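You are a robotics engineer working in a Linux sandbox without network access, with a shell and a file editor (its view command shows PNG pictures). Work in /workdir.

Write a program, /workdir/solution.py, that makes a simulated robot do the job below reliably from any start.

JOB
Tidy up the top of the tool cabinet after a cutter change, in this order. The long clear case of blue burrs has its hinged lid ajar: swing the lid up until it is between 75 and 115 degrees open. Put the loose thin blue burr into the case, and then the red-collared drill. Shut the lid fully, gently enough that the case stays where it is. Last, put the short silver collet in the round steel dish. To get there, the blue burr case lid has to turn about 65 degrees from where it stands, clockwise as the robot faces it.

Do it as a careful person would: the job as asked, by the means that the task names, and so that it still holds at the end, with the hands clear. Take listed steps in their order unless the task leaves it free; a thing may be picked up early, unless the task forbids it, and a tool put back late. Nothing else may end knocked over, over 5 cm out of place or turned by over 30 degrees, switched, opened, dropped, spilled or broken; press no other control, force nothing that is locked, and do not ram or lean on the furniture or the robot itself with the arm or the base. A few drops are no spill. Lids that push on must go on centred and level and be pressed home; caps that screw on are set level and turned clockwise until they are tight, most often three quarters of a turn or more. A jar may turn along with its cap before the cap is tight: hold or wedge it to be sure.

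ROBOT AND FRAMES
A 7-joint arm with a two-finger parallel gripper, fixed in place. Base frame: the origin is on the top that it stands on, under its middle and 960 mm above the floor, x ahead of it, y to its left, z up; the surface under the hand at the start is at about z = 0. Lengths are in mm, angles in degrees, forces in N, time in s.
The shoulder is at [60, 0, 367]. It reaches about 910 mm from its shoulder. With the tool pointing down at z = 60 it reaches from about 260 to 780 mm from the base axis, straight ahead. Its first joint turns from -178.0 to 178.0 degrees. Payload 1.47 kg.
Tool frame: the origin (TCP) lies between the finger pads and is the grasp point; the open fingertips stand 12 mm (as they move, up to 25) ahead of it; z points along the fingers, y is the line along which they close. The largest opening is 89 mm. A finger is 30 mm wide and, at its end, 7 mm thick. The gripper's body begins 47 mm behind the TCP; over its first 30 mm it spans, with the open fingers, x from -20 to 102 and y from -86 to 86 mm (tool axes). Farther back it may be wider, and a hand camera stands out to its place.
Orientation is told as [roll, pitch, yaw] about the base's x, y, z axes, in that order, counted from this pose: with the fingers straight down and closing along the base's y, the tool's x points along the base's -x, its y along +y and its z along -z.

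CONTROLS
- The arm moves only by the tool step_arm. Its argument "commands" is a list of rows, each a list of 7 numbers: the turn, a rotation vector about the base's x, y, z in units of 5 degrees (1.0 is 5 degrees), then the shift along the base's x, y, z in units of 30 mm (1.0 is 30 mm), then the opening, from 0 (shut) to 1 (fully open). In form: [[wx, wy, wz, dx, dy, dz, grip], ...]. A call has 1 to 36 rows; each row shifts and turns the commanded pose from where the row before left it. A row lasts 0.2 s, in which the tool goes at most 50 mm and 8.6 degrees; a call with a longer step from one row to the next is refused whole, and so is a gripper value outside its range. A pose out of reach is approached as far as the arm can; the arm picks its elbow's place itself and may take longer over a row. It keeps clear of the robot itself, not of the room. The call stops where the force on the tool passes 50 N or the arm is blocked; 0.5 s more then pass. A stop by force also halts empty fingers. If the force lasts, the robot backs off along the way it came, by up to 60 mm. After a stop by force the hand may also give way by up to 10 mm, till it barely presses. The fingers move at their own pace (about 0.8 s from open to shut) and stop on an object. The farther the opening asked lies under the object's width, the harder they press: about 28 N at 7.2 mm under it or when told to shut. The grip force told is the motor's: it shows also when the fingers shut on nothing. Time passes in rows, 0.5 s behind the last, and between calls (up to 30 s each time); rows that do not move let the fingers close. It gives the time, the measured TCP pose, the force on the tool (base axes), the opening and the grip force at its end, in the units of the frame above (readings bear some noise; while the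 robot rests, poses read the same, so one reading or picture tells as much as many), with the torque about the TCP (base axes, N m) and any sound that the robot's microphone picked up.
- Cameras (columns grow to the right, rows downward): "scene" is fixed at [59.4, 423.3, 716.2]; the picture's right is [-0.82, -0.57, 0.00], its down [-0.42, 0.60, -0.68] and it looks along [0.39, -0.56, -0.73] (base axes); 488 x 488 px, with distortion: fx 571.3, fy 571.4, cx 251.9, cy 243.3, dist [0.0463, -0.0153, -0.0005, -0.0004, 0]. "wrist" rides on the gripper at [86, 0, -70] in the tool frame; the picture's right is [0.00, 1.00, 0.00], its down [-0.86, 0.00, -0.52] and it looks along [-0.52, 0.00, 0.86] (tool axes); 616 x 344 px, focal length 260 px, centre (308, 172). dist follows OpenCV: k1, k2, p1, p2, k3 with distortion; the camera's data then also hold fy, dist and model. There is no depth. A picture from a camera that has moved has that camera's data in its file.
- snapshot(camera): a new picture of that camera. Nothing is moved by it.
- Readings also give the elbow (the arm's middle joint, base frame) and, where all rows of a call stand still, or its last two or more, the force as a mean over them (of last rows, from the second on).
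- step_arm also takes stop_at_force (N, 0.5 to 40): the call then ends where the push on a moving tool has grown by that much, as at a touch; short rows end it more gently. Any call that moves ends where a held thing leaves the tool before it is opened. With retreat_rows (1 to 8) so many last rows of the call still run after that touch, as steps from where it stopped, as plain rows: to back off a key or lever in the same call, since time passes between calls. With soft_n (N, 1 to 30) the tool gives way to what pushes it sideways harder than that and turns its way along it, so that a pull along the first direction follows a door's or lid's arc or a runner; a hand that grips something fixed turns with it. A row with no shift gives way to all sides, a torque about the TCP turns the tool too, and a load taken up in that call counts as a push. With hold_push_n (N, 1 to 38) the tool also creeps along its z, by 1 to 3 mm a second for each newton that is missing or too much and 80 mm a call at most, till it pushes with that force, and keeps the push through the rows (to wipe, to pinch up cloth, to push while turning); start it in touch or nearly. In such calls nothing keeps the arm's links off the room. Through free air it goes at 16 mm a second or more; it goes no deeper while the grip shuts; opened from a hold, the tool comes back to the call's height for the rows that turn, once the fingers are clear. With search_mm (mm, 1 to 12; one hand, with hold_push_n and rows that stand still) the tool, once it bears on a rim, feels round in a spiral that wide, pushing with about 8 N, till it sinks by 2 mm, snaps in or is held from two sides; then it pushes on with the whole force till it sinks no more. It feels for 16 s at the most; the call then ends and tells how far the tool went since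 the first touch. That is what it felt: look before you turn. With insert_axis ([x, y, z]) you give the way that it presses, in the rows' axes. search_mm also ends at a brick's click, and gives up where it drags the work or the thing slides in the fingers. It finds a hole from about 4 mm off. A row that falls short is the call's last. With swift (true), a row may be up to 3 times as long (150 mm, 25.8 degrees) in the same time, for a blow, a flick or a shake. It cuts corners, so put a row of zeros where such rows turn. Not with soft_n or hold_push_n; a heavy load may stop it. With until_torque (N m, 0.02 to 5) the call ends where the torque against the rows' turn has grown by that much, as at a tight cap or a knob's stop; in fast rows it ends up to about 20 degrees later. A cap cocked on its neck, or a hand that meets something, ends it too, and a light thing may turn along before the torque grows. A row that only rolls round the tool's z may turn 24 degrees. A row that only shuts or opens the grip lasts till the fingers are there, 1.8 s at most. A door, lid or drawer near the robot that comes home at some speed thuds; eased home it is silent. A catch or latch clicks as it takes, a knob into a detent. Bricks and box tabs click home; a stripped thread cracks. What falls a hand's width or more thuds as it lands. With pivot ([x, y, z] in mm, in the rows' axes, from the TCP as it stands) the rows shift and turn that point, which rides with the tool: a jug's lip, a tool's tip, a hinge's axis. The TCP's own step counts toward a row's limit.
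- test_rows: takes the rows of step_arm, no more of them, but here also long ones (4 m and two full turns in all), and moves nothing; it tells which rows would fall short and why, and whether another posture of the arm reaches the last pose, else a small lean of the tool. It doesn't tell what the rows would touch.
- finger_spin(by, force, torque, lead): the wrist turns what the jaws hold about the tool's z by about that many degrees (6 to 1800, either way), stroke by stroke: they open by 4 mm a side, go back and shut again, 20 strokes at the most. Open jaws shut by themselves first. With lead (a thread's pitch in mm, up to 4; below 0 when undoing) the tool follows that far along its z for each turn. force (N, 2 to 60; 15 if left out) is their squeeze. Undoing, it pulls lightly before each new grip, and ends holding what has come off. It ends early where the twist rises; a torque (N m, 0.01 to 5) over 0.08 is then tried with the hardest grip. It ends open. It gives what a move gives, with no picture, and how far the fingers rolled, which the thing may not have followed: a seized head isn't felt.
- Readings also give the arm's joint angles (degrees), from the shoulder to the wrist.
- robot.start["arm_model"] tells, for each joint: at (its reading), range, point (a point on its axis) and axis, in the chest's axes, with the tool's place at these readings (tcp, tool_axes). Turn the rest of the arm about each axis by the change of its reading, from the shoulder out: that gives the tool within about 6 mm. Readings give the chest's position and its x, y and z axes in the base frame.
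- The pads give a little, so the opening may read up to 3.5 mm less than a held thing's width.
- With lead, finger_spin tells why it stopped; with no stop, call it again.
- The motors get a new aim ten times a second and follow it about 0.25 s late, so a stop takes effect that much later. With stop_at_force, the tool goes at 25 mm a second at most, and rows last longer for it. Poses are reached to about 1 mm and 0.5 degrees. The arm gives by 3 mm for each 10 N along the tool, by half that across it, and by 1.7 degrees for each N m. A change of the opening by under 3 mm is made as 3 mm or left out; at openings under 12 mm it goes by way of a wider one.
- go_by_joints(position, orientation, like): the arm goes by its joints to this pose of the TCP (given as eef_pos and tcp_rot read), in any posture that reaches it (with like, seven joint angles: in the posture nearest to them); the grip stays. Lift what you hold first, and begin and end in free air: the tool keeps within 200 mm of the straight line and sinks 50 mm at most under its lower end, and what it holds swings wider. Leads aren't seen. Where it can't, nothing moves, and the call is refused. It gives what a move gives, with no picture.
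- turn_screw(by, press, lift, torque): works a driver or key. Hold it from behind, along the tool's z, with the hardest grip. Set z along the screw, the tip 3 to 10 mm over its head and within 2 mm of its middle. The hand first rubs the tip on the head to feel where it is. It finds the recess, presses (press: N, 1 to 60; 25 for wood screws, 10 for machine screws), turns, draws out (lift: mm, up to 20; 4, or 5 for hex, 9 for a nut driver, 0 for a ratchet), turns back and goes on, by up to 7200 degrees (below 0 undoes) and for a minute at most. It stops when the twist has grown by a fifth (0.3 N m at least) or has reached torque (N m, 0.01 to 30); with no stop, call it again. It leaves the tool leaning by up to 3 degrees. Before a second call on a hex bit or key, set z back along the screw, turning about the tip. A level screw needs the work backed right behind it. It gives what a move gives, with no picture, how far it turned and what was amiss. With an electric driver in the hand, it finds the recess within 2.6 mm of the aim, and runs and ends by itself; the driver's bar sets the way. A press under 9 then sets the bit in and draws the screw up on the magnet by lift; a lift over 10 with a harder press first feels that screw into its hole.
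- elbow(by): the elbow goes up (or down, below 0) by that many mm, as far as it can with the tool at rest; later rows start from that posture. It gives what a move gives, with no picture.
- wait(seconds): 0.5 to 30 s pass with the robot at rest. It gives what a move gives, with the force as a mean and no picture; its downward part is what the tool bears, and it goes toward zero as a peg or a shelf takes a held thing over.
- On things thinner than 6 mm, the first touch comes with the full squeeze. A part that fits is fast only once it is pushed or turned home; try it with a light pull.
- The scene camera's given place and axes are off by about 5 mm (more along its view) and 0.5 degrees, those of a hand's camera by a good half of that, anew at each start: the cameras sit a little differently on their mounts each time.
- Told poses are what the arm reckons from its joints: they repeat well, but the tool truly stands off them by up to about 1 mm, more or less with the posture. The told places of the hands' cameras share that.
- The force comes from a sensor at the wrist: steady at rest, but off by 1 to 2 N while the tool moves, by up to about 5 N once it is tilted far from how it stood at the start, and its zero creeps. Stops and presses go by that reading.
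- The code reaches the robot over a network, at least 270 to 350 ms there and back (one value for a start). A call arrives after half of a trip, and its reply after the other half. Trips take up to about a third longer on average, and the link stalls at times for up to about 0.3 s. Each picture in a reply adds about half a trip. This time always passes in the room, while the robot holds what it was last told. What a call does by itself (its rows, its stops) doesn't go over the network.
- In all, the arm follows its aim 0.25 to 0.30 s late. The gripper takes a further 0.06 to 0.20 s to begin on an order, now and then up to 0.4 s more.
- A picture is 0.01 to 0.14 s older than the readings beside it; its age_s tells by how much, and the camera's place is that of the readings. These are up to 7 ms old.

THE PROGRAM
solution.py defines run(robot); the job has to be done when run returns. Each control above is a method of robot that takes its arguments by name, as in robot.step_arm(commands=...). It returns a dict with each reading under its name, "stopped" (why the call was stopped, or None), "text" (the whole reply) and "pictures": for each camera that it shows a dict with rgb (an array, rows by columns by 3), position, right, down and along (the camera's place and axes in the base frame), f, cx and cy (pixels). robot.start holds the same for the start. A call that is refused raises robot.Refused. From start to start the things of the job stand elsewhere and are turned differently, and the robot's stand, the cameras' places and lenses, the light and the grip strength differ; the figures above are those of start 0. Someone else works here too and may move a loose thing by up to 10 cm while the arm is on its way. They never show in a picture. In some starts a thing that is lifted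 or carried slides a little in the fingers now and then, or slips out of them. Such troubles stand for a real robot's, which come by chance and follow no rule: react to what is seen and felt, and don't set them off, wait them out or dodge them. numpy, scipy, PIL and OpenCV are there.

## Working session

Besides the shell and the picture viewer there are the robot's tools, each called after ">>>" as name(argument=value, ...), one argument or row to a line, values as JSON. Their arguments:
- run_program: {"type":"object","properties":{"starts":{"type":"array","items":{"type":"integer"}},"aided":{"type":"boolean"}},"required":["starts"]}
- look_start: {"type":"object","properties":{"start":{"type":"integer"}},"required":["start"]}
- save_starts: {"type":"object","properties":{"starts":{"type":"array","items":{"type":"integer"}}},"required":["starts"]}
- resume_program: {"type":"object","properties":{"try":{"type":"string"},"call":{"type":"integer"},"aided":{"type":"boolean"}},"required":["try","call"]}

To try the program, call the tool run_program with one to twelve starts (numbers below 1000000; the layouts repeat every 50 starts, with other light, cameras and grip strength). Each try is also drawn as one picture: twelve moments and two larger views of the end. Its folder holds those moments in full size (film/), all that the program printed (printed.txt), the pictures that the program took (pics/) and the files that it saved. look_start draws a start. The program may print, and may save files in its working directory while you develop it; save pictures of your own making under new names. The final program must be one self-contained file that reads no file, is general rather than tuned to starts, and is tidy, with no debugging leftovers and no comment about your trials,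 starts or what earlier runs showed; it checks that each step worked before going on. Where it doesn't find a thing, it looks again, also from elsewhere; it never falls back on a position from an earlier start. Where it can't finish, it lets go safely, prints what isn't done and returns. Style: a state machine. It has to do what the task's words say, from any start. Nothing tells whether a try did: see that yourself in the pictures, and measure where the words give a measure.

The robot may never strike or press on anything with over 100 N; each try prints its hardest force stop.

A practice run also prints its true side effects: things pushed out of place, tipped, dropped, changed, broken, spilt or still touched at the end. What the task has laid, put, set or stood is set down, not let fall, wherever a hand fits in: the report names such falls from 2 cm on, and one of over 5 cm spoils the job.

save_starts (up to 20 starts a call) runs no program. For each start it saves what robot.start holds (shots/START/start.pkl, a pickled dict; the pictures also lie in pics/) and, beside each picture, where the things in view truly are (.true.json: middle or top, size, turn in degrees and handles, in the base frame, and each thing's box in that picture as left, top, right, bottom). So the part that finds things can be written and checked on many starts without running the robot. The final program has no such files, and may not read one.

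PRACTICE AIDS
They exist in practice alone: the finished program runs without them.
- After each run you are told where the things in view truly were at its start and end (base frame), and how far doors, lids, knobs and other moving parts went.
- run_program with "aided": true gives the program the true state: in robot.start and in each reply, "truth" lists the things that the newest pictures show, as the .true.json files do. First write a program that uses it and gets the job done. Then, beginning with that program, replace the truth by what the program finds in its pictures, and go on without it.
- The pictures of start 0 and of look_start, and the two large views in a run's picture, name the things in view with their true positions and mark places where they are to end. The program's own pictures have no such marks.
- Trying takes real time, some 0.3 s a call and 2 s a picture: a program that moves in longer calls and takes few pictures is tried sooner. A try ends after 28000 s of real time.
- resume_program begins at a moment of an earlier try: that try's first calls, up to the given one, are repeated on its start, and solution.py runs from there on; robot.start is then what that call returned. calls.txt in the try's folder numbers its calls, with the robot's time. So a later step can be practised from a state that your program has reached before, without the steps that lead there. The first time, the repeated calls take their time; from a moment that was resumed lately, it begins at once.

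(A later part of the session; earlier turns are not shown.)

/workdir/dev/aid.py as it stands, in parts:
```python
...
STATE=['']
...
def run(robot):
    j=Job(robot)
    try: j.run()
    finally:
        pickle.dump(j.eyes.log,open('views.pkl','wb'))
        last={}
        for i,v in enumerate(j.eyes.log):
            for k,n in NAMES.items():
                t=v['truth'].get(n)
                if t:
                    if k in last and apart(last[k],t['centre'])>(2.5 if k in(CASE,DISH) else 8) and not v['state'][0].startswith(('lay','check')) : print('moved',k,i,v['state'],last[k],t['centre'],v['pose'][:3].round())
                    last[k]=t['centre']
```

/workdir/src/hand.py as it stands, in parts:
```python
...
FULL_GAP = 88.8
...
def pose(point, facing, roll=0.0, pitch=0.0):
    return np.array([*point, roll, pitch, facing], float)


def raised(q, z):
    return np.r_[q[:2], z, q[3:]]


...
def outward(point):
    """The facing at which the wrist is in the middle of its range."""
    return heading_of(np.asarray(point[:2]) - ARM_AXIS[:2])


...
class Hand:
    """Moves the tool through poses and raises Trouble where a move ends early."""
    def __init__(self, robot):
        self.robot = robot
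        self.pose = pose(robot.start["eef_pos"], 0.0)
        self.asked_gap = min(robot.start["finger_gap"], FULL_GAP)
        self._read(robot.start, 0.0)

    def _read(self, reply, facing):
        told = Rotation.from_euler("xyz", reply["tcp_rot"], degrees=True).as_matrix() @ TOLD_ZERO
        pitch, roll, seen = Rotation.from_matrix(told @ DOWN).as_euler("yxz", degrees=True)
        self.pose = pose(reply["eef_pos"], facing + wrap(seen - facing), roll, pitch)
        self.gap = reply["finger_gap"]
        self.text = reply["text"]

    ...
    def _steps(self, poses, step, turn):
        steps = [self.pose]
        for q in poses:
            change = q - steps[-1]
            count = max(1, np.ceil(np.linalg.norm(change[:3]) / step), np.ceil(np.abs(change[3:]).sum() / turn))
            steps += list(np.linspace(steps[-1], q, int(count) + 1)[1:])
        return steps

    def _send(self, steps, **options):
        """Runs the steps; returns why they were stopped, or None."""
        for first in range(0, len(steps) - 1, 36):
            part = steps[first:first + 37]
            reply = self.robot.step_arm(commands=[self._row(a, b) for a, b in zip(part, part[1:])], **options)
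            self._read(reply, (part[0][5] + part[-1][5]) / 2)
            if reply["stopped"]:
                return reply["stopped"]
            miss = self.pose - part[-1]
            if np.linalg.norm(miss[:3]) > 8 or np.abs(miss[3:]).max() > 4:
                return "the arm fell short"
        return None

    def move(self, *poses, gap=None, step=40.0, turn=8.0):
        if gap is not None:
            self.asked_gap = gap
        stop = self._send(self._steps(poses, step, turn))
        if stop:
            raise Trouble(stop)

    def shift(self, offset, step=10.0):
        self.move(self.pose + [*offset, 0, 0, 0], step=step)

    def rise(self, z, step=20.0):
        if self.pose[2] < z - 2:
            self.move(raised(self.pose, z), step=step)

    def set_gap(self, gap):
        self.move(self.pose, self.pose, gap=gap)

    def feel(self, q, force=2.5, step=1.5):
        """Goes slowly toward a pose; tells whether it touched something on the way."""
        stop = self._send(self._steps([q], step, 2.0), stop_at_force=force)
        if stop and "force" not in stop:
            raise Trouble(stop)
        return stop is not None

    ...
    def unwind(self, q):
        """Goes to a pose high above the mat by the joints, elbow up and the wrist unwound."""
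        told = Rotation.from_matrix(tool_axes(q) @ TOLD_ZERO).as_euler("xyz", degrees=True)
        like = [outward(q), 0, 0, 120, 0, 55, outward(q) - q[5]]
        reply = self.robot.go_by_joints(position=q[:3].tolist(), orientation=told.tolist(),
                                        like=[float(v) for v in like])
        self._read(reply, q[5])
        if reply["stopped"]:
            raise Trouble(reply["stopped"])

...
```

View /tmp/a.png

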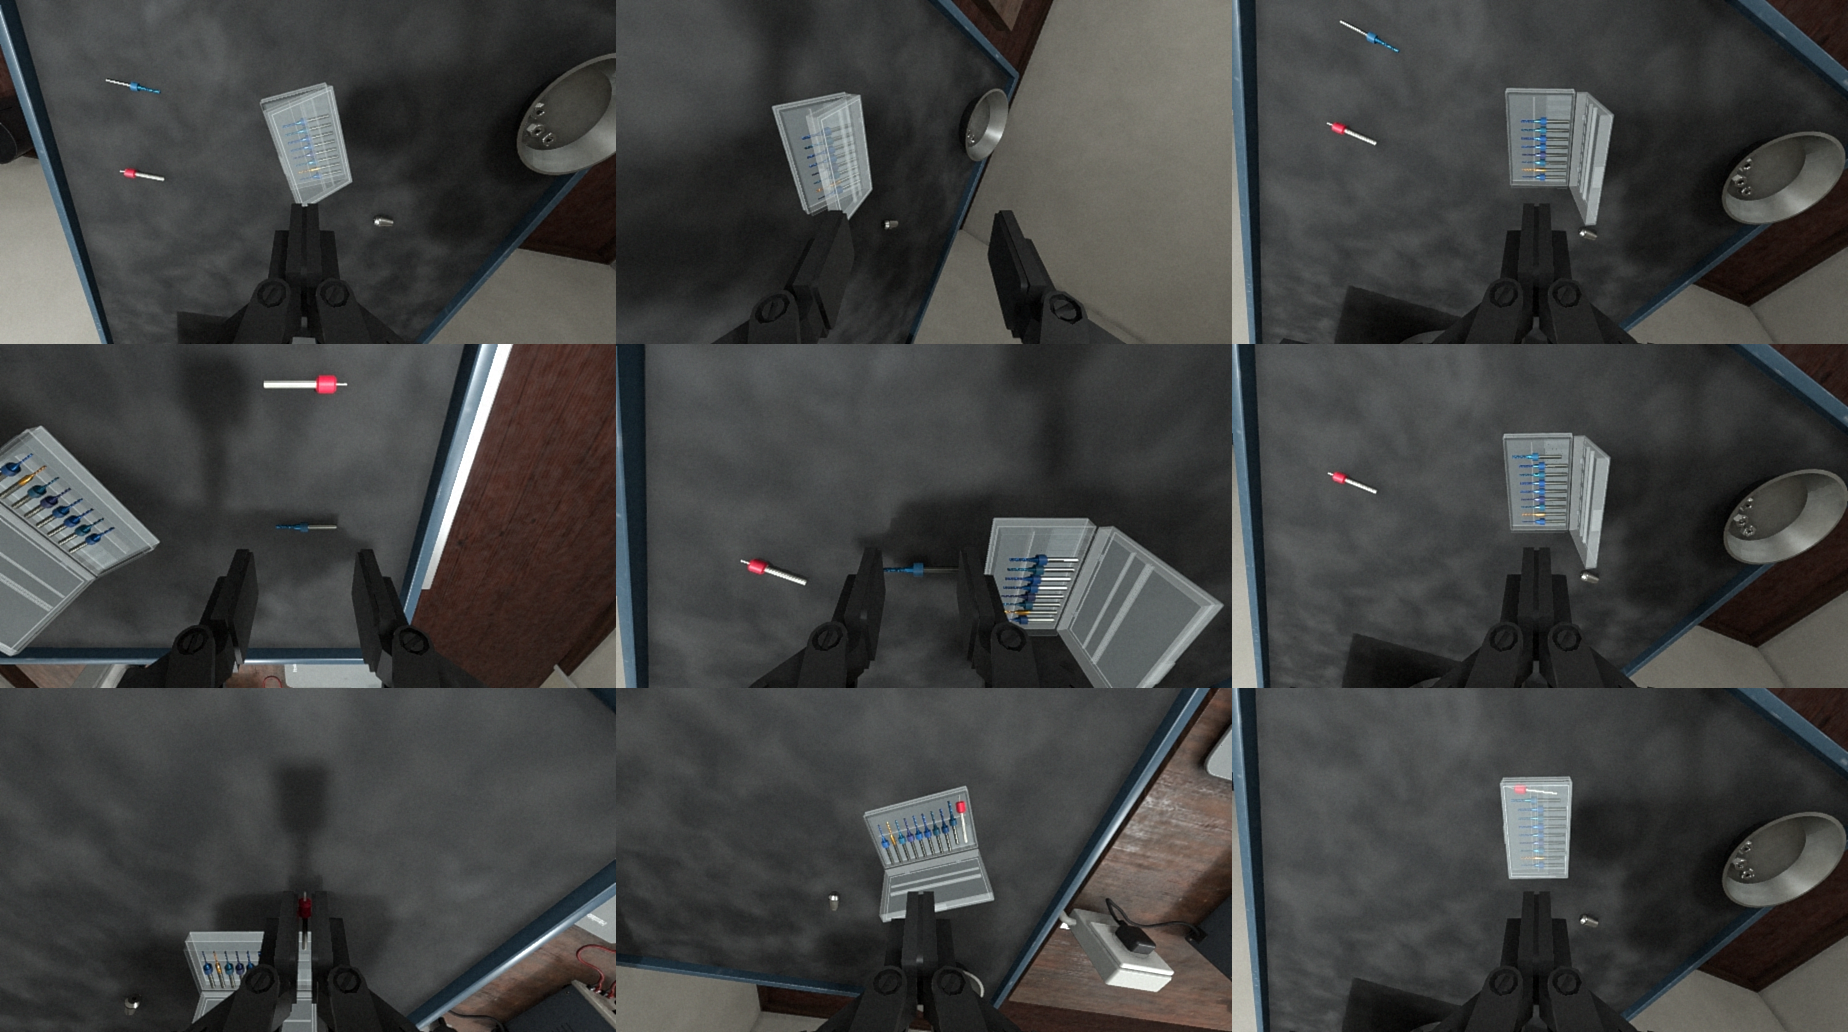

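```bash
cd /workdir; cat > dev/spy.py <<'E'

class Spy:
    def __init__(s,r): s.r=r; s.start=r.start; s.Refused=r.Refused; s.f=open('log.txt','w'); s.n=0
    def __getattr__(s,name):
        def g(**k):
            s.n+=1
            L=getattr(s.r,name)(**k)
            if 'eef_pos' in L:
                print(s.n,STATE[0],name[:4],len(k.get('commands',[])),k.get('stop_at_force',''),L['eef_pos'],[round(v) for v in L['tcp_rot']],'F',L['wrist_force'],'gap',L['finger_gap'],'J',[int(j) for j in L['joint angles']],L['clock'],(L['stopped'] or '')[:70],[l[:120] for l in L['text'].split('\n') if l.split(':')[0] not in L or 'heard' in l if not l.startswith(('joints allow','stopped in'))] or '',file=s.f,flush=True)
            else: print(s.n,STATE[0],name,L['text'][:110] if name=='test_rows' else k,file=s.f,flush=True)
            return L
        return g
E
sed -i 's/j=Job(robot)/j=Job(Spy(robot))/' dev/aid.py
cat > mk.sh <<'E'
#!/bin/sh
cd /workdir
case $1 in
aid) cat src/head.py src/hand.py src/job.py dev/spy.py dev/aid.py > solution.py;;
dev) cat src/head.py src/hand.py src/see.py src/job.py dev/spy.py dev/watch.py > solution.py;;
*) cat src/head.py src/hand.py src/see.py src/job.py > solution.py;;
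esac
python3 -c "import solution"
E
chmod +x mk.sh; ./mk.sh aid
```

```text
(no output)
```

>>> run_program(
  starts=[0],
  aided=true,
)

```text
start 0: the program ran to its end; ended at 226 s after 149 calls; force stops 0; side effects: none; picture: runs/014_start0/film.png
truly, at the start (base frame, mm): blue burr case lid middle [420.0, 77.0, 28.0], turned to 29.9 degrees (shut 0.0, open 175.0); 2.1 mm blue burr middle [430.0, 220.0, 1.0], turned 180.0 degrees; blue burr case middle [417.0, 83.0, 7.0], turned 28.0 degrees; red-collared drill middle [350.0, 220.0, 3.0], turned 180.0 degrees; spare collet middle [350.0, -11.0, 5.0], turned 180.0 degrees; screw dish middle [487.0, -110.0, 11.0], turned -12.0 degrees; 1.8 mm blue burr middle [435.0, 88.0, 7.0], turned 28.0 degrees; 1.7 mm blue burr middle [429.0, 84.0, 7.0], turned 28.0 degrees; 1.6 mm blue burr middle [422.0, 81.0, 7.0], turned 28.0 degrees; 1.5 mm blue burr middle [416.0, 78.0, 7.0], turned 28.0 degrees; 1.4 mm blue burr middle [409.0, 74.0, 7.0], turned 28.0 degrees; 1.2 mm blue burr middle [403.0, 71.0, 7.0], turned 28.0 degrees; collared gold burr middle [396.0, 67.0, 7.0], turned 28.0 degrees; 1.0 mm blue burr middle [390.0, 64.0, 7.0], turned 28.0 degrees; spare nut middle [484.0, -87.0, 4.0], turned 8.0 degrees; spare nut middle [470.0, -96.0, 4.0], turned -12.0 degrees
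truly, at the end (base frame, mm): blue burr case lid middle [436.0, 48.0, 34.0], turned to 98.4 degrees (shut 0.0, open 175.0); 2.1 mm blue burr middle [376.0, 285.0, 1.0], turned 105.0 degrees; blue burr case middle [418.0, 81.0, 7.0], turned 28.0 degrees; red-collared drill middle [350.0, 220.0, 3.0], turned 180.0 degrees; spare collet middle [350.0, -11.0, 5.0], turned 180.0 degrees; screw dish middle [487.0, -110.0, 11.0], turned -12.0 degrees; 1.8 mm blue burr middle [436.0, 87.0, 7.0], turned 28.0 degrees; 1.7 mm blue burr middle [430.0, 83.0, 7.0], turned 28.0 degrees; 1.6 mm blue burr middle [423.0, 80.0, 7.0], turned 28.0 degrees; 1.5 mm blue burr middle [417.0, 76.0, 7.0], turned 28.0 degrees; 1.4 mm blue burr middle [410.0, 73.0, 7.0], turned 28.0 degrees; 1.2 mm blue burr middle [404.0, 69.0, 7.0], turned 28.0 degrees; collared gold burr middle [397.0, 66.0, 7.0], turned 28.0 degrees; 1.0 mm blue burr middle [391.0, 62.0, 7.0], turned 28.0 degrees; top tool cabinet drawer middle [230.0, 169.0, -88.0], slid to 0.0 (shut 0.0, open 375.0); spare nut middle [484.0, -87.0, 4.0], turned 8.0 degrees
truly, parts that move: blue burr case lid turns from 0 (shut) to 175 (open) degrees: 29.9 at the start, 29.9 to 98.4 on the way, 98.4 at the end; top tool cabinet drawer slides from 0 (shut) to 375 (open) mm: 0 at the start, 0 to 0 on the way, 0 at the end; second tool cabinet drawer slides from 0 (shut) to 375 (open) mm: 0 at the start, 0 to 0 on the way, 0 at the end
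> survey:open 0 | > open_lid:open 2 | > open_lid:open 7 | > pick:burr 8 | > lay_in_case:burr 11 | lay_in_case: stopped in row 11: the held thing left the tool; the commanded pose is now the measured one
> recover:burr 11 | > pick:burr 12 | > pick:burr 15 | pick: the fingers did not come down on the mat
> recover:burr 19 | > pick:burr 20 | > make_room:burr 21 | > pick:burr 23 | > make_room:burr 24 | make_room: stopped in row 4: the held thing left the tool; the commanded pose is now the measured one
> recover:burr 26 | > pick:burr 27 | > make_room:burr 28 | make_room: the arm fell short
> recover:burr 30 | recover: the arm fell short
> recover:burr 30 | > pick:burr 31 | pick: the fingers did not come down on the mat
> recover:burr 34 | > pick:burr 35 | > make_room:burr 36 | make_room: the fingers did not come down on the mat
> recover:burr 38 | > pick:burr 39 | > make_room:burr 40 | make_room: there is no room for the fingers round the burr
> recover:burr 40 | Not done: put the blue burr in the case
Not done: put the red-collared drill in the case
Not done: shut the lid
Not done: put the collet in the dish
moved burr 11 ['recover:burr'] [430.0, 220.0, 1.0] [428.0, 204.0, 1.0] [412. 190. 230.]
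moved burr 14 ['pick:burr'] [428.0, 204.0, 1.0] [395.0, 263.0, 1.0] [428. 204.  64.]
moved burr 30 ['recover:burr'] [397.0, 263.0, 1.0] [376.0, 285.0, 1.0] [380. 293. 230.]
```

```bash
cd /workdir; sed -n '20,135p' runs/014_start0/log.txt | grep -v snapshot | cut -c1-215 | sed 's/ step / /; s/\.[0-9]\b//g' | awk 'NR<22 || (NR>48 && NR<72)'
```

```text
21 pick:burr 4  [430, 220, 130] [0, 0, -134] F [0, 0, -0] gap 0 J [30, 13, 0, 137, 0, 29, -14] 39  
23 pick:burr 17  [430, 219, 104] [0, 0, 0] F [-0, 0, -0] gap 47 J [8, 19, 20, 136, -15, 25, -138] 44  
24 pick:burr 1  [430, 219, 104] [0, 0, 0] F [-0, 0, -0] gap 47 J [8, 19, 20, 136, -15, 25, -137] 45  
26 pick:burr 2  [430, 220, 65] [0, 0, 0] F [0, 0, -0] gap 47 J [11, 26, 16, 135, -20, 20, -133] 47  
28 pick:burr 3  [429, 220, 36] [0, 0, 0] F [-0, 0, -0] gap 47 J [14, 31, 13, 134, -24, 16, -131] 49  
29 pick:burr 13 2 [430, 219, 23] [0, 0, 0] F [-0, 0, 0] gap 47 J [15, 33, 11, 133, -25, 15, -130] 52 stopped in row 11: the force on the tool changed by as much as was ask 
30 pick:burr 1  [430, 219, 23] [0, 0, 0] F [-0, -1, 2] gap 47 J [15, 33, 11, 133, -25, 15, -130] 53  
31 pick:burr 2  [430, 220, 24] [0, 0, 0] F [-0, -0, 7] gap 38 J [15, 33, 11, 133, -25, 15, -130] 55  
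32 pick:burr 4  [429, 220, 47] [0, 0, 0] F [-0, 0, -0] gap 38 J [12, 29, 14, 134, -23, 18, -132] 57  
33 lay_in_case:burr 21  [412, 189, 47] [0, 0, -70] F [0, 0, -0] gap 0 J [24, 25, 3, 142, -4, 13, -78] 60 stopped in row 11: the held thing left the tool; the commanded pose is 
34 recover:burr 2  [412, 189, 47] [0, 0, -70] F [0, 0, -0] gap 14 J [24, 25, 3, 142, -4, 13, -78] 61  
35 recover:burr 3  [412, 189, 62] [0, 0, -70] F [-0, -0, -0] gap 14 J [23, 22, 4, 142, -4, 15, -78] 63  
36 recover:burr 3  [412, 189, 106] [0, 0, -70] F [0, 0, -0] gap 14 J [21, 13, 5, 143, -2, 22, -79] 64  
37 recover:burr 7  [412, 189, 229] [0, 0, -70] F [0, 0, -0] gap 14 J [20, -5, 7, 140, 1, 44, -82] 67  
38 recover:burr go_b 0  [412, 189, 230] [0, 0, -152] F [0, 0, -0] gap 14 J [26, -5, 1, 139, 0, 45, 0] 69  
39 recover:burr 2  [412, 189, 230] [0, 0, -152] F [-0, 0, -0] gap 0 J [26, -5, 1, 139, 0, 45, 0] 71  
41 pick:burr 3  [428, 204, 130] [0, 0, -151] F [0, 0, -0] gap 0 J [26, 12, 2, 139, 0, 28, 0] 73  
43 pick:burr 12  [428, 203, 104] [0, 0, -60] F [-0, -0, -0] gap 48 J [11, 17, 16, 139, -12, 24, -82] 77  
44 pick:burr 1  [427, 204, 105] [0, 0, -60] F [0, -0, -0] gap 48 J [10, 17, 17, 139, -11, 24, -82] 78  
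46 pick:burr 3  [427, 203, 64] [0, 0, -60] F [-0, -0, -0] gap 48 J [15, 24, 11, 138, -14, 18, -80] 80  
48 pick:burr 3  [427, 204, 105] [0, 0, -60] F [0, 0, -0] gap 48 J [12, 17, 15, 139, -10, 24, -83] 82  
87 make_room:burr 1  [394, 264, 25] [0, 0, -134] F [-1, -1, 9] gap 15 J [40, 31, -1, 135, 2, 12, -9] 139  
88 make_room:burr 2  [394, 264, 25] [0, 0, -134] F [-2, -1, 10] gap 1 J [40, 31, -1, 135, 2, 12, -9] 141  
89 make_room:burr 1  [395, 264, 26] [0, 0, -134] F [-0, -1, 11] gap 0 J [40, 31, -1, 135, 2, 12, -9] 142  
90 make_room:burr 5  [386, 276, 24] [0, 0, -134] F [0, 0, 1] gap 0 J [42, 32, -1, 135, 2, 12, -8] 144 stopped in row 4: the held thing left the tool; the commanded pose is  
91 recover:burr 2  [387, 274, 25] [0, 0, -134] F [0, -3, 2] gap 13 J [42, 31, -1, 135, 2, 13, -7] 145  
92 recover:burr 3  [386, 276, 40] [0, 0, -134] F [0, -0, 0] gap 14 J [42, 29, -1, 136, 2, 15, -7] 147  
93 recover:burr 4  [386, 275, 104] [0, 0, -134] F [-0, -0, -0] gap 14 J [42, 17, -2, 138, 1, 24, -6] 149  
94 recover:burr 7  [386, 276, 230] [0, 0, -134] F [0, -0, -0] gap 14 J [42, 0, -1, 134, 0, 45, -5] 151  
95 recover:burr go_b 0  [386, 276, 229] [0, 0, -140] F [-0, -0, -0] gap 14 J [42, 0, -1, 134, 0, 45, 0] 152  
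96 recover:burr 2  [386, 276, 229] [0, 0, -140] F [-0, -0, -0] gap 0 J [42, 0, -1, 134, 0, 45, 0] 154  
98 pick:burr 3  [397, 263, 130] [0, 0, -142] F [0, -0, -0] gap 0 J [40, 13, -2, 137, 1, 28, 0] 156  
100 make_room:burr 1  [396, 263, 104] [0, 0, -134] F [0, -0, -0] gap 15 J [38, 17, 0, 138, 0, 24, -8] 158  
101 make_room:burr 1  [397, 262, 104] [0, 0, -134] F [0, 0, -0] gap 15 J [38, 17, 0, 137, 0, 25, -8] 159  
103 make_room:burr 2  [397, 263, 65] [0, 0, -134] F [-0, -0, 0] gap 15 J [38, 24, 0, 136, 0, 18, -8] 161  
105 make_room:burr 3  [396, 262, 39] [0, 0, -134] F [-0, -0, -0] gap 15 J [38, 29, 0, 136, 0, 14, -8] 163  
106 make_room:burr 14 2 [397, 263, 25] [0, 0, -134] F [0, -0, 0] gap 15 J [38, 31, 0, 135, 0, 13, -8] 166 stopped in row 12: the force on the tool changed by as much as was ask 
107 make_room:burr 1  [397, 263, 25] [0, 0, -134] F [-3, -2, 10] gap 15 J [38, 31, 0, 135, 0, 13, -8] 167  
108 make_room:burr 2  [398, 263, 24] [0, 0, -134] F [-0, -1, 8] gap 2 J [38, 32, 0, 135, 0, 12, -8] 169  
109 make_room:burr 1  [398, 263, 24] [0, 0, -134] F [-0, -0, 5] gap 2 J [38, 32, 0, 135, 0, 12, -8] 170  
110 make_room:burr 6  [390, 276, 24] [1, 0, -136] F [11, -24, 9] gap 2 J [43, 32, -2, 134, 0, 13, -3] 172  
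111 recover:burr 1 2 [389, 276, 24] [1, 0, -136] F [11, -24, 9] gap 2 J [43, 32, -2, 134, 0, 13, -3] 173  
112 recover:burr 2  [390, 274, 26] [2, -1, -136] F [0, -3, 0] gap 14 J [43, 31, -2, 134, 0, 14, -2] 175  
113 recover:burr 3  [380, 294, 40] [0, 0, -134] F [0, 1, 1] gap 14 J [43, 29, 0, 134, 0, 15, -3] 177  
```

```bash
cd /workdir; python3 - <<'E'
s=open('src/hand.py').read()
s=s.replace('''        self.pose = pose(robot.start["eef_pos"], 0.0)
        self.asked_gap = min(robot.start["finger_gap"], FULL_GAP)
        self._read(robot.start, 0.0)
''','''        self.asked_gap = min(robot.start["finger_gap"], FULL_GAP)
        self._read(robot.start, 0.0)
        self.aim = self.pose
''')
s=s.replace("steps = [self.pose]","steps = [self.aim]")
s=s.replace('''            if reply["stopped"]:
                return reply["stopped"]
            miss = self.pose - part[-1]
            if np.linalg.norm(miss[:3]) > 8 or np.abs(miss[3:]).max() > 4:
                return "the arm fell short"
''','''            self.aim = part[-1]
            miss = self.pose - self.aim
            if reply["stopped"] or np.linalg.norm(miss[:3]) > 8 or np.abs(miss[3:]).max() > 4:
                self.aim = self.pose
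                return reply["stopped"] or "the arm fell short"
''')
s=s.replace("self.move(self.pose + [*offset","self.move(self.aim + [*offset")
s=s.replace('''        if self.pose[2] < z - 2:
            self.move(raised(self.pose, z), step=step)''','''        if self.aim[2] < z - 2:
            self.move(raised(self.aim, z), step=step)''')
s=s.replace("self.move(self.pose, self.pose, gap=gap)","self.move(self.aim, self.aim, gap=gap)")
s=s.replace('''        self._read(reply, q[5])
        if reply["stopped"]:''','''        self._read(reply, q[5])
        self.aim = self.pose if reply["stopped"] else q
        if reply["stopped"]:''')
open('src/hand.py','w').write(s)
E
cat > dev/e8.py <<'E'
STATE=['']
def run(robot):
    r=Spy(robot); h=Hand(r)
    for spot,tw in (((317,-40),77),((317,-40),0),((300,-40),90),((350,-60),90),((250,-60),0)):
        STATE[0]=str(spot[0])+'/'+str(tw)
        f=outward(spot)+tw
        try:
            h.rise(230); h.unwind(pose([400,-60,230],outward([400,-60])))
            h.move(pose([*spot,105],f),gap=30)
            h.move(pose([*spot,65],f),step=20)
            h.move(pose([*spot,45],f),step=15)
            h.feel(pose([*spot,37],f))
            h.set_gap(20); h.set_gap(12)
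            h.move(pose([*spot,60],f),step=7)
            h.move(pose([*spot,130],f),step=20)
        except Exception as e: print(e); h.move(pose([400,-60,230],h.aim[5]))
E
cat src/head.py src/hand.py dev/spy.py dev/e8.py > solution.py
```

```text
(no output)
```

>>> run_program(
  starts=[0],
)

```text
start 0: the program ran to its end; ended at 89 s after 49 calls; force stops 0; side effects: none; picture: runs/015_start0/film.png
truly, at the start (base frame, mm): blue burr case lid middle [420.0, 77.0, 28.0], turned to 29.9 degrees (shut 0.0, open 175.0); 2.1 mm blue burr middle [430.0, 220.0, 1.0], turned 180.0 degrees; blue burr case middle [417.0, 83.0, 7.0], turned 28.0 degrees; red-collared drill middle [350.0, 220.0, 3.0], turned 180.0 degrees; spare collet middle [350.0, -11.0, 5.0], turned 180.0 degrees; screw dish middle [487.0, -110.0, 11.0], turned -12.0 degrees; 1.8 mm blue burr middle [435.0, 88.0, 7.0], turned 28.0 degrees; 1.7 mm blue burr middle [429.0, 84.0, 7.0], turned 28.0 degrees; 1.6 mm blue burr middle [422.0, 81.0, 7.0], turned 28.0 degrees; 1.5 mm blue burr middle [416.0, 78.0, 7.0], turned 28.0 degrees; 1.4 mm blue burr middle [409.0, 74.0, 7.0], turned 28.0 degrees; 1.2 mm blue burr middle [403.0, 71.0, 7.0], turned 28.0 degrees; collared gold burr middle [396.0, 67.0, 7.0], turned 28.0 degrees; 1.0 mm blue burr middle [390.0, 64.0, 7.0], turned 28.0 degrees; spare nut middle [484.0, -87.0, 4.0], turned 8.0 degrees; spare nut middle [470.0, -96.0, 4.0], turned -12.0 degrees
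truly, at the end (base frame, mm): blue burr case lid middle [420.0, 77.0, 28.0], turned to 29.9 degrees (shut 0.0, open 175.0); 2.1 mm blue burr middle [430.0, 220.0, 1.0], turned 180.0 degrees; blue burr case middle [417.0, 83.0, 7.0], turned 28.0 degrees; red-collared drill middle [350.0, 220.0, 3.0], turned 180.0 degrees; spare collet middle [350.0, -11.0, 5.0], turned 180.0 degrees; screw dish middle [487.0, -110.0, 11.0], turned -12.0 degrees; 1.0 mm blue burr middle [390.0, 64.0, 7.0], turned 28.0 degrees; collared gold burr middle [396.0, 67.0, 7.0], turned 28.0 degrees; 1.2 mm blue burr middle [403.0, 71.0, 7.0], turned 28.0 degrees; 1.4 mm blue burr middle [409.0, 74.0, 7.0], turned 28.0 degrees; 1.5 mm blue burr middle [416.0, 78.0, 7.0], turned 28.0 degrees; 1.6 mm blue burr middle [422.0, 81.0, 7.0], turned 28.0 degrees; spare nut middle [465.0, -111.0, 4.0], turned 28.0 degrees; spare nut middle [470.0, -96.0, 4.0], turned -12.0 degrees; 1.7 mm blue burr middle [429.0, 84.0, 7.0], turned 28.0 degrees; 1.8 mm blue burr middle [435.0, 88.0, 7.0], turned 28.0 degrees
truly, parts that move: blue burr case lid turns from 0 (shut) to 175 (open) degrees: 29.9 at the start, 29.9 to 29.9 on the way, 29.9 at the end
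```

```bash
cd /workdir; cat runs/015_start0/log.txt | cut -c1-215 | sed 's/ step / /; s/ F \[[^]]*\]//' | grep -v "230\.\|229\."
```

```text
2 317/77 10  [316.9, -39.8, 105.1] [0, 0, -112] gap 30.0 J [1, -5, -12, 170, -4, 15, -74] 6.5  
3 317/77 2  [317.7, -40.0, 64.9] [0, 0, -112] gap 30.0 J [0, 7, -5, 169, 13, 3, -86] 7.7  
4 317/77 2  [317.4, -40.3, 44.8] [0, 0, -112] gap 30.0 J [-6, 14, 2, 167, 15, -2, -88] 9.0  
5 317/77 6 2.5 [317.0, -40.2, 36.7] [0, 0, -112] gap 30.0 J [-8, 17, 3, 167, 15, -4, -88] 11.1  
6 317/77 2  [317.0, -40.2, 36.7] [0, 0, -112] gap 20.0 J [-8, 17, 4, 167, 15, -4, -88] 12.6  
7 317/77 2  [317.0, -40.2, 36.6] [0, 0, -112] gap 12.0 J [-8, 17, 4, 167, 15, -4, -88] 14.0  
8 317/77 4  [316.7, -39.8, 60.4] [0, 0, -112] gap 12.0 J [-1, 9, -2, 169, 14, 1, -87] 15.7  
9 317/77 4  [317.0, -40.6, 130.9] [0, 0, -112] gap 12.0 J [7, -14, -20, 171, -13, 23, -68] 17.4  
12 317/0 4  [316.9, -39.9, 104.6] [0, 0, 171] gap 30.0 J [-7, -5, -1, 171, 0, 14, 0] 23.3  
13 317/0 2  [316.9, -39.8, 64.4] [0, 0, 171] gap 30.0 J [-8, 7, 0, 169, 2, 2, -1] 24.5  
14 317/0 2  [316.4, -40.0, 44.9] [0, 0, 171] gap 30.0 J [-8, 14, 0, 168, 2, -2, -1] 25.8  
15 317/0 6 2.5 [317.2, -40.2, 37.2] [0, 0, 171] gap 30.0 J [-9, 17, 0, 167, 2, -4, -1] 27.9  
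16 317/0 2  [317.1, -40.2, 37.2] [0, 0, 171] gap 20.0 J [-9, 17, 0, 167, 2, -4, -1] 29.3  
17 317/0 2  [317.1, -40.2, 37.1] [0, 0, 171] gap 12.0 J [-9, 17, 0, 167, 2, -4, -1] 30.8  
18 317/0 4  [317.1, -40.0, 60.4] [0, 0, 171] gap 12.0 J [-8, 9, 0, 169, 2, 1, -1] 32.5  
19 317/0 4  [316.2, -39.9, 130.6] [0, 0, 171] gap 12.0 J [-7, -13, -2, 171, -1, 22, 0] 34.1  
22 300/90 12  [300.5, -39.5, 105.3] [0, 0, -99] gap 30.0 J [3, -8, -15, 174, -9, 14, -84] 40.7  
23 300/90 2  [301.0, -39.5, 65.2] [0, 0, -99] gap 30.0 J [2, 6, -5, 171, 20, 2, -103] 42.0  
24 300/90 2  [300.8, -40.0, 45.6] [0, 0, -99] gap 30.0 J [-9, 13, 7, 170, 24, -4, -107] 43.2  
25 300/90 6 2.5 [300.8, -39.8, 37.5] [0, 0, -99] gap 30.0 J [-12, 16, 9, 169, 23, -6, -107] 45.3  
26 300/90 2  [300.7, -39.8, 37.5] [0, 0, -99] gap 20.0 J [-12, 16, 9, 169, 23, -6, -107] 46.8  
27 300/90 2  [300.7, -39.8, 37.5] [0, 0, -99] gap 12.0 J [-12, 16, 9, 169, 23, -6, -107] 48.2  
28 300/90 4  [300.2, -39.6, 61.0] [0, 0, -99] gap 12.0 J [-1, 7, -1, 171, 22, 0, -105] 49.9  
29 300/90 4  [300.0, -39.8, 131.0] [0, 0, -99] gap 12.0 J [12, -19, -29, 173, -22, 24, -75] 51.7  
32 350/90 12  [349.9, -60.2, 105.1] [0, 0, -102] gap 30.0 J [0, 0, -12, 164, 0, 15, -90] 59.5  
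33 350/90 2  [349.3, -59.6, 65.0] [0, 0, -102] gap 30.0 J [-2, 11, -6, 162, 12, 6, -98] 60.7  
34 350/90 2  [349.6, -59.7, 45.2] [0, 0, -102] gap 30.0 J [-6, 16, -1, 161, 14, 1, -100] 62.0  
35 350/90 6 2.5 [349.4, -59.9, 37.2] [0, 0, -102] gap 30.0 J [-8, 19, 0, 161, 14, 0, -101] 64.0  
36 350/90 2  [349.3, -59.9, 37.2] [0, 0, -102] gap 20.0 J [-8, 19, 0, 161, 14, 0, -101] 65.7  
37 350/90 2  [349.3, -59.9, 37.2] [0, 0, -102] gap 12.0 J [-8, 19, 0, 161, 14, 0, -101] 67.2  
38 350/90 4  [349.0, -59.5, 60.6] [0, 0, -102] gap 12.0 J [-3, 12, -4, 162, 12, 4, -99] 68.8  
39 350/90 4  [349.1, -60.1, 131.0] [0, 0, -102] gap 12.0 J [0, -7, -13, 164, -4, 22, -86] 70.5  
40 250/0 5  [349.2, -60.4, 231.4] [0, 0, -102] gap 12.0 J [0, -27, -11, 159, -7, 47, -84] 72.4  
42 250/0 5  [249.5, -59.7, 104.9] [0, 0, 163] gap 30.0 J [6, -19, -40, 180, -41, 19, 24] 77.4  
43 250/0 2  [249.7, -59.7, 64.7] [0, 0, 163] gap 30.0 J [5, 3, -32, 179, -30, -2, 19] 78.7  
44 250/0 2  [250.5, -60.0, 44.8] [0, 0, 163] gap 30.0 J [0, 13, -26, 177, -30, -11, 21] 79.9  
45 250/0 6 2.5 [250.3, -60.0, 37.7] [0, 0, 163] gap 30.0 J [0, 17, -25, 176, -30, -14, 21] 82.0  
46 250/0 2  [250.1, -59.9, 37.4] [0, 0, 163] gap 20.0 J [0, 17, -25, 176, -30, -14, 21] 83.7  
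47 250/0 2  [250.1, -59.9, 37.4] [0, 0, 163] gap 12.0 J [0, 17, -25, 176, -30, -14, 21] 85.1  
48 250/0 4  [249.9, -59.8, 60.3] [0, 0, 163] gap 12.0 J [0, 5, -27, 179, -30, -4, 20] 86.8  
49 250/0 4  [250.0, -60.0, 130.1] [0, 0, 163] gap 12.0 J [5, -33, -39, 181, -41, 32, 24] 88.5  
```

```bash
cd /workdir; cat > solution.py <<'E'
def run(robot):
    print(robot.start['text'])
E
```

```text
(no output)
```

>>> resume_program(
  try="013_start0",
  call=98,
  aided=true,
)

```text
start 0: the program ran to its end; ended at 159 s after 0 calls; force stops 0; side effects: none; picture: runs/016_start0/film.png
truly, at the start (base frame, mm): blue burr case lid middle [420.0, 77.0, 28.0], turned to 29.9 degrees (shut 0.0, open 175.0); 2.1 mm blue burr middle [430.0, 220.0, 1.0], turned 180.0 degrees; blue burr case middle [417.0, 83.0, 7.0], turned 28.0 degrees; red-collared drill middle [350.0, 220.0, 3.0], turned 180.0 degrees; spare collet middle [350.0, -11.0, 5.0], turned 180.0 degrees; screw dish middle [487.0, -110.0, 11.0], turned -12.0 degrees; 1.8 mm blue burr middle [435.0, 88.0, 7.0], turned 28.0 degrees; 1.7 mm blue burr middle [429.0, 84.0, 7.0], turned 28.0 degrees; 1.6 mm blue burr middle [422.0, 81.0, 7.0], turned 28.0 degrees; 1.5 mm blue burr middle [416.0, 78.0, 7.0], turned 28.0 degrees; 1.4 mm blue burr middle [409.0, 74.0, 7.0], turned 28.0 degrees; 1.2 mm blue burr middle [403.0, 71.0, 7.0], turned 28.0 degrees; collared gold burr middle [396.0, 67.0, 7.0], turned 28.0 degrees; 1.0 mm blue burr middle [390.0, 64.0, 7.0], turned 28.0 degrees; spare nut middle [484.0, -87.0, 4.0], turned 8.0 degrees; spare nut middle [470.0, -96.0, 4.0], turned -12.0 degrees
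truly, at the end (base frame, mm): blue burr case lid middle [418.0, 82.0, 15.0], turned to -0.0 degrees (shut 0.0, open 175.0); 2.1 mm blue burr middle [440.0, 94.0, 7.0], turned 27.0 degrees; blue burr case middle [418.0, 82.0, 7.0], turned 28.0 degrees; red-collared drill middle [446.0, 100.0, 8.0], turned 1.0 degrees; spare collet middle [317.0, 52.0, 5.0], turned 178.0 degrees; screw dish middle [487.0, -110.0, 11.0], turned -12.0 degrees; 1.0 mm blue burr middle [390.0, 63.0, 7.0], turned 28.0 degrees; collared gold burr middle [397.0, 66.0, 7.0], turned 28.0 degrees; 1.2 mm blue burr middle [403.0, 70.0, 7.0], turned 28.0 degrees; 1.4 mm blue burr middle [410.0, 73.0, 7.0], turned 28.0 degrees; 1.5 mm blue burr middle [416.0, 76.0, 7.0], turned 28.0 degrees; 1.6 mm blue burr middle [423.0, 80.0, 7.0], turned 28.0 degrees; 1.7 mm blue burr middle [429.0, 83.0, 7.0], turned 28.0 degrees; 1.8 mm blue burr middle [436.0, 87.0, 7.0], turned 28.0 degrees; top tool cabinet drawer middle [230.0, 169.0, -88.0], slid to 0.0 (shut 0.0, open 375.0); second tool cabinet drawer middle [230.0, 169.0, -181.0], slid to 0.0 (shut 0.0, open 375.0)
truly, parts that move: blue burr case lid turns from 0 (shut) to 175 (open) degrees: 29.9 at the start, -0 to 98.1 on the way, -0 at the end; top tool cabinet drawer slides from 0 (shut) to 375 (open) mm: 0 at the start, 0 to 0 on the way, 0 at the end; second tool cabinet drawer slides from 0 (shut) to 375 (open) mm: 0 at the start, 0 to 0 on the way, 0 at the end
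clock: 159.3
eef_pos: [316.9, 51.7, 24.9]
tcp_rot: [0.1, -0.2, -92.0]
wrist_force: [0.2, -0.5, 4.6]
moment: [0.12, 0.08, 0.01]
finger_gap: 32.0
gripper_force: 0.3
joint angles: [13.3, 23.7, 13.3, 158.7, 71.2, -5.9, -133.6]
elbow: [217.0, 50.0, 615.0]
joints allow a turn about the tool's z of: [320.0, -170.0]
chest position: [-0.1, 0.2, 367.1]
chest axes: [[1.0, 0.0, 0.0], [0.0, 1.0, 0.0], [0.0, 0.0, 1.0]]
```

```bash
cd /workdir; cat > solution.py <<'E'
def run(robot):
    def s(rows):
        r=robot.step_arm(commands=rows); print(r['eef_pos'],r['tcp_rot'],r['wrist_force'],r['finger_gap'],r['joint angles'],r['clock'],r['stopped'])
    s([[0,0,0,0,0,0,0]]*2)
    s([[0,0,0,0,0,6.5/30,0]]*4)
    s([[0,0,0,0,0,20/30,0]]*3)
    s([[0,0,0,0,0,20/30,0]]*3)
    s([[0,0,0,0,0,20/30,0]]*3)
E
```

```text
(no output)
```

>>> resume_program(
  try="013_start0",
  call=98,
  aided=true,
)

```text
start 0: the program ran to its end; ended at 167 s after 5 calls; force stops 1, the hardest at 50 N; side effects: spare collet is still touched; picture: runs/017_start0/film.png
truly, at the start (base frame, mm): blue burr case lid middle [420.0, 77.0, 28.0], turned to 29.9 degrees (shut 0.0, open 175.0); 2.1 mm blue burr middle [430.0, 220.0, 1.0], turned 180.0 degrees; blue burr case middle [417.0, 83.0, 7.0], turned 28.0 degrees; red-collared drill middle [350.0, 220.0, 3.0], turned 180.0 degrees; spare collet middle [350.0, -11.0, 5.0], turned 180.0 degrees; screw dish middle [487.0, -110.0, 11.0], turned -12.0 degrees; 1.8 mm blue burr middle [435.0, 88.0, 7.0], turned 28.0 degrees; 1.7 mm blue burr middle [429.0, 84.0, 7.0], turned 28.0 degrees; 1.6 mm blue burr middle [422.0, 81.0, 7.0], turned 28.0 degrees; 1.5 mm blue burr middle [416.0, 78.0, 7.0], turned 28.0 degrees; 1.4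 mm blue burr middle [409.0, 74.0, 7.0], turned 28.0 degrees; 1.2 mm blue burr middle [403.0, 71.0, 7.0], turned 28.0 degrees; collared gold burr middle [396.0, 67.0, 7.0], turned 28.0 degrees; 1.0 mm blue burr middle [390.0, 64.0, 7.0], turned 28.0 degrees; spare nut middle [484.0, -87.0, 4.0], turned 8.0 degrees; spare nut middle [470.0, -96.0, 4.0], turned -12.0 degrees
truly, at the end (base frame, mm): blue burr case lid middle [418.0, 82.0, 15.0], turned to -0.0 degrees (shut 0.0, open 175.0); 2.1 mm blue burr middle [440.0, 94.0, 7.0], turned 27.0 degrees; blue burr case middle [418.0, 82.0, 7.0], turned 28.0 degrees; red-collared drill middle [446.0, 100.0, 8.0], turned 1.0 degrees; spare collet middle [315.0, 52.0, 212.0], turned 178.0 degrees; screw dish middle [487.0, -110.0, 11.0], turned -12.0 degrees; 1.0 mm blue burr middle [390.0, 63.0, 7.0], turned 28.0 degrees; collared gold burr middle [397.0, 66.0, 7.0], turned 28.0 degrees; 1.2 mm blue burr middle [403.0, 70.0, 7.0], turned 28.0 degrees; 1.4 mm blue burr middle [410.0, 73.0, 7.0], turned 28.0 degrees; 1.5 mm blue burr middle [416.0, 76.0, 7.0], turned 28.0 degrees; 1.6 mm blue burr middle [423.0, 80.0, 7.0], turned 28.0 degrees; 1.7 mm blue burr middle [429.0, 83.0, 7.0], turned 28.0 degrees; 1.8 mm blue burr middle [436.0, 87.0, 7.0], turned 28.0 degrees; spare nut middle [470.0, -96.0, 4.0], turned -12.0 degrees; spare nut middle [484.0, -87.0, 4.0], turned 8.0 degrees
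truly, parts that move: blue burr case lid turns from 0 (shut) to 175 (open) degrees: 29.9 at the start, -0 to 29.9 on the way, -0 at the end; top tool cabinet drawer slides from 0 (shut) to 375 (open) mm: 0 at the start, 0 to 0 on the way, 0 at the end; second tool cabinet drawer slides from 0 (shut) to 375 (open) mm: 0 at the start, 0 to 0 on the way, 0 at the end
[315.2, 51.7, 25.2] [-0.1, 0.0, -91.8] [0.2, -0.3, 0.4] 11.2 [12.8, 23.5, 13.7, 159.0, 71.2, -5.7, -133.8] 160.7 stopped in row 1: the force on the tool passed its limit at 50 N (the readings are from after the stop); the commanded pose is now the measured one
[315.5, 52.3, 51.5] [-0.1, 0.0, -91.8] [-0.2, -0.3, -0.2] 11.2 [34.5, 14.2, -9.1, 164.5, 54.0, 2.8, -116.4] 162.4 None
[315.3, 51.3, 110.6] [-0.1, 0.0, -91.9] [-0.1, -0.4, -0.6] 11.2 [58.7, -11.2, -56.2, 169.9, -29.9, 18.9, -56.5] 164.1 None
[315.5, 51.5, 171.8] [0.0, 0.0, -91.9] [0.2, -0.6, 0.0] 11.2 [48.8, -31.8, -45.2, 168.1, -34.8, 41.0, -52.2] 165.5 None
[315.2, 51.9, 231.7] [0.0, 0.0, -91.9] [0.1, -0.7, -0.5] 11.2 [47.1, -43.6, -37.7, 163.7, -30.1, 57.2, -52.8] 167.0 None
```

```bash
cd /workdir; cat > solution.py <<'E'
def run(robot):
    def s(rows,tag=None):
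        r=robot.step_arm(commands=rows)
        if tag or r['stopped']: print(tag,r['eef_pos'],r['wrist_force'],r['moment'],r['finger_gap'],r['gripper_force'],r['clock'],(r['stopped'] or '')[:70])
    g=32/88.8
    def sh(x=0,z=0,g=g,n=1): return [[0,0,0,x/30,0,z/30,g]]+[[0]*6+[g]]*(n-1)
    s(sh(z=2.5),'up')
    s(sh(g=0,n=2),'shut raised'); s(sh(n=2))
    s(sh(x=3)); s(sh(g=0,n=2),'off 3'); s(sh(n=2))
    s(sh(x=-5)); s(sh(g=0,n=2),'off -5'); s(sh(n=2))
    s(sh(x=5)); s(sum([sh(g=w/88.8) for w in (24,20,16,13,0)],[]),'off 5 stepwise'); s(sh(n=2))
    s(sh(z=-2.5),'down')
    s(sum([sh(g=w/88.8) for w in (24,20,16,13,0)],[]),'pressed stepwise'); s(sh(n=2))
    s(sh(g=0,n=2),'pressed'); s(sh(n=2))
    s(sh(z=50))
E
```

```text
(no output)
```

>>> resume_program(
  try="013_start0",
  call=98,
  aided=true,
)

```text
start 0: the program ran to its end; ended at 189 s after 18 calls; force stops 0; side effects: none; picture: runs/018_start0/film.png
truly, at the start (base frame, mm): blue burr case lid middle [420.0, 77.0, 28.0], turned to 29.9 degrees (shut 0.0, open 175.0); 2.1 mm blue burr middle [430.0, 220.0, 1.0], turned 180.0 degrees; blue burr case middle [417.0, 83.0, 7.0], turned 28.0 degrees; red-collared drill middle [350.0, 220.0, 3.0], turned 180.0 degrees; spare collet middle [350.0, -11.0, 5.0], turned 180.0 degrees; screw dish middle [487.0, -110.0, 11.0], turned -12.0 degrees; 1.8 mm blue burr middle [435.0, 88.0, 7.0], turned 28.0 degrees; 1.7 mm blue burr middle [429.0, 84.0, 7.0], turned 28.0 degrees; 1.6 mm blue burr middle [422.0, 81.0, 7.0], turned 28.0 degrees; 1.5 mm blue burr middle [416.0, 78.0, 7.0], turned 28.0 degrees; 1.4 mm blue burr middle [409.0, 74.0, 7.0], turned 28.0 degrees; 1.2 mm blue burr middle [403.0, 71.0, 7.0], turned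 28.0 degrees; collared gold burr middle [396.0, 67.0, 7.0], turned 28.0 degrees; 1.0 mm blue burr middle [390.0, 64.0, 7.0], turned 28.0 degrees; spare nut middle [484.0, -87.0, 4.0], turned 8.0 degrees; spare nut middle [470.0, -96.0, 4.0], turned -12.0 degrees
truly, at the end (base frame, mm): blue burr case lid middle [418.0, 82.0, 15.0], turned to -0.0 degrees (shut 0.0, open 175.0); 2.1 mm blue burr middle [440.0, 94.0, 7.0], turned 27.0 degrees; blue burr case middle [418.0, 82.0, 7.0], turned 28.0 degrees; red-collared drill middle [446.0, 100.0, 8.0], turned 1.0 degrees; spare collet middle [319.0, 51.0, 5.0], turned 178.0 degrees; screw dish middle [487.0, -110.0, 11.0], turned -12.0 degrees; 1.0 mm blue burr middle [390.0, 63.0, 7.0], turned 28.0 degrees; collared gold burr middle [397.0, 66.0, 7.0], turned 28.0 degrees; 1.2 mm blue burr middle [403.0, 70.0, 7.0], turned 28.0 degrees; 1.4 mm blue burr middle [410.0, 73.0, 7.0], turned 28.0 degrees; 1.5 mm blue burr middle [416.0, 76.0, 7.0], turned 28.0 degrees; 1.6 mm blue burr middle [423.0, 80.0, 7.0], turned 28.0 degrees; 1.7 mm blue burr middle [429.0, 83.0, 7.0], turned 28.0 degrees; 1.8 mm blue burr middle [436.0, 87.0, 7.0], turned 28.0 degrees; top tool cabinet drawer middle [230.0, 169.0, -88.0], slid to 0.0 (shut 0.0, open 375.0); second tool cabinet drawer middle [230.0, 169.0, -181.0], slid to 0.0 (shut 0.0, open 375.0)
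truly, parts that move: blue burr case lid turns from 0 (shut) to 175 (open) degrees: 29.9 at the start, -0 to 29.9 on the way, -0 at the end; top tool cabinet drawer slides from 0 (shut) to 375 (open) mm: 0 at the start, 0 to 0 on the way, 0 at the end; second tool cabinet drawer slides from 0 (shut) to 375 (open) mm: 0 at the start, 0 to 0 on the way, 0 at the end
up [316.3, 52.7, 25.7] [0.0, -0.1, 0.0] [0.01, 0.0, -0.01] 32.0 0.1 160.4 
shut raised [316.4, 52.6, 25.7] [0.1, 0.1, -0.1] [-0.01, 0.01, -0.01] 11.2 27.8 162.1 
off 3 [319.0, 52.1, 25.5] [-0.2, -0.6, -0.3] [0.08, -0.03, 0.0] 11.2 27.4 166.4 
off -5 [314.5, 51.5, 25.7] [0.1, -0.4, -0.2] [0.06, 0.02, 0.0] 11.2 28.0 171.0 
off 5 stepwise [319.6, 52.0, 26.2] [-0.3, -1.1, 0.3] [0.15, -0.03, 0.0] 11.2 27.6 176.2 
down [319.4, 52.2, 24.8] [-0.5, -0.7, 5.7] [0.2, 0.05, 0.03] 32.5 1.3 178.9 
pressed stepwise [319.2, 51.8, 25.2] [-0.9, 0.1, 10.7] [0.12, 0.08, 0.0] 11.2 25.2 182.1 
pressed [319.1, 51.5, 25.4] [0.0, -0.4, 0.9] [0.06, -0.03, 0.0] 11.2 28.1 185.8
```

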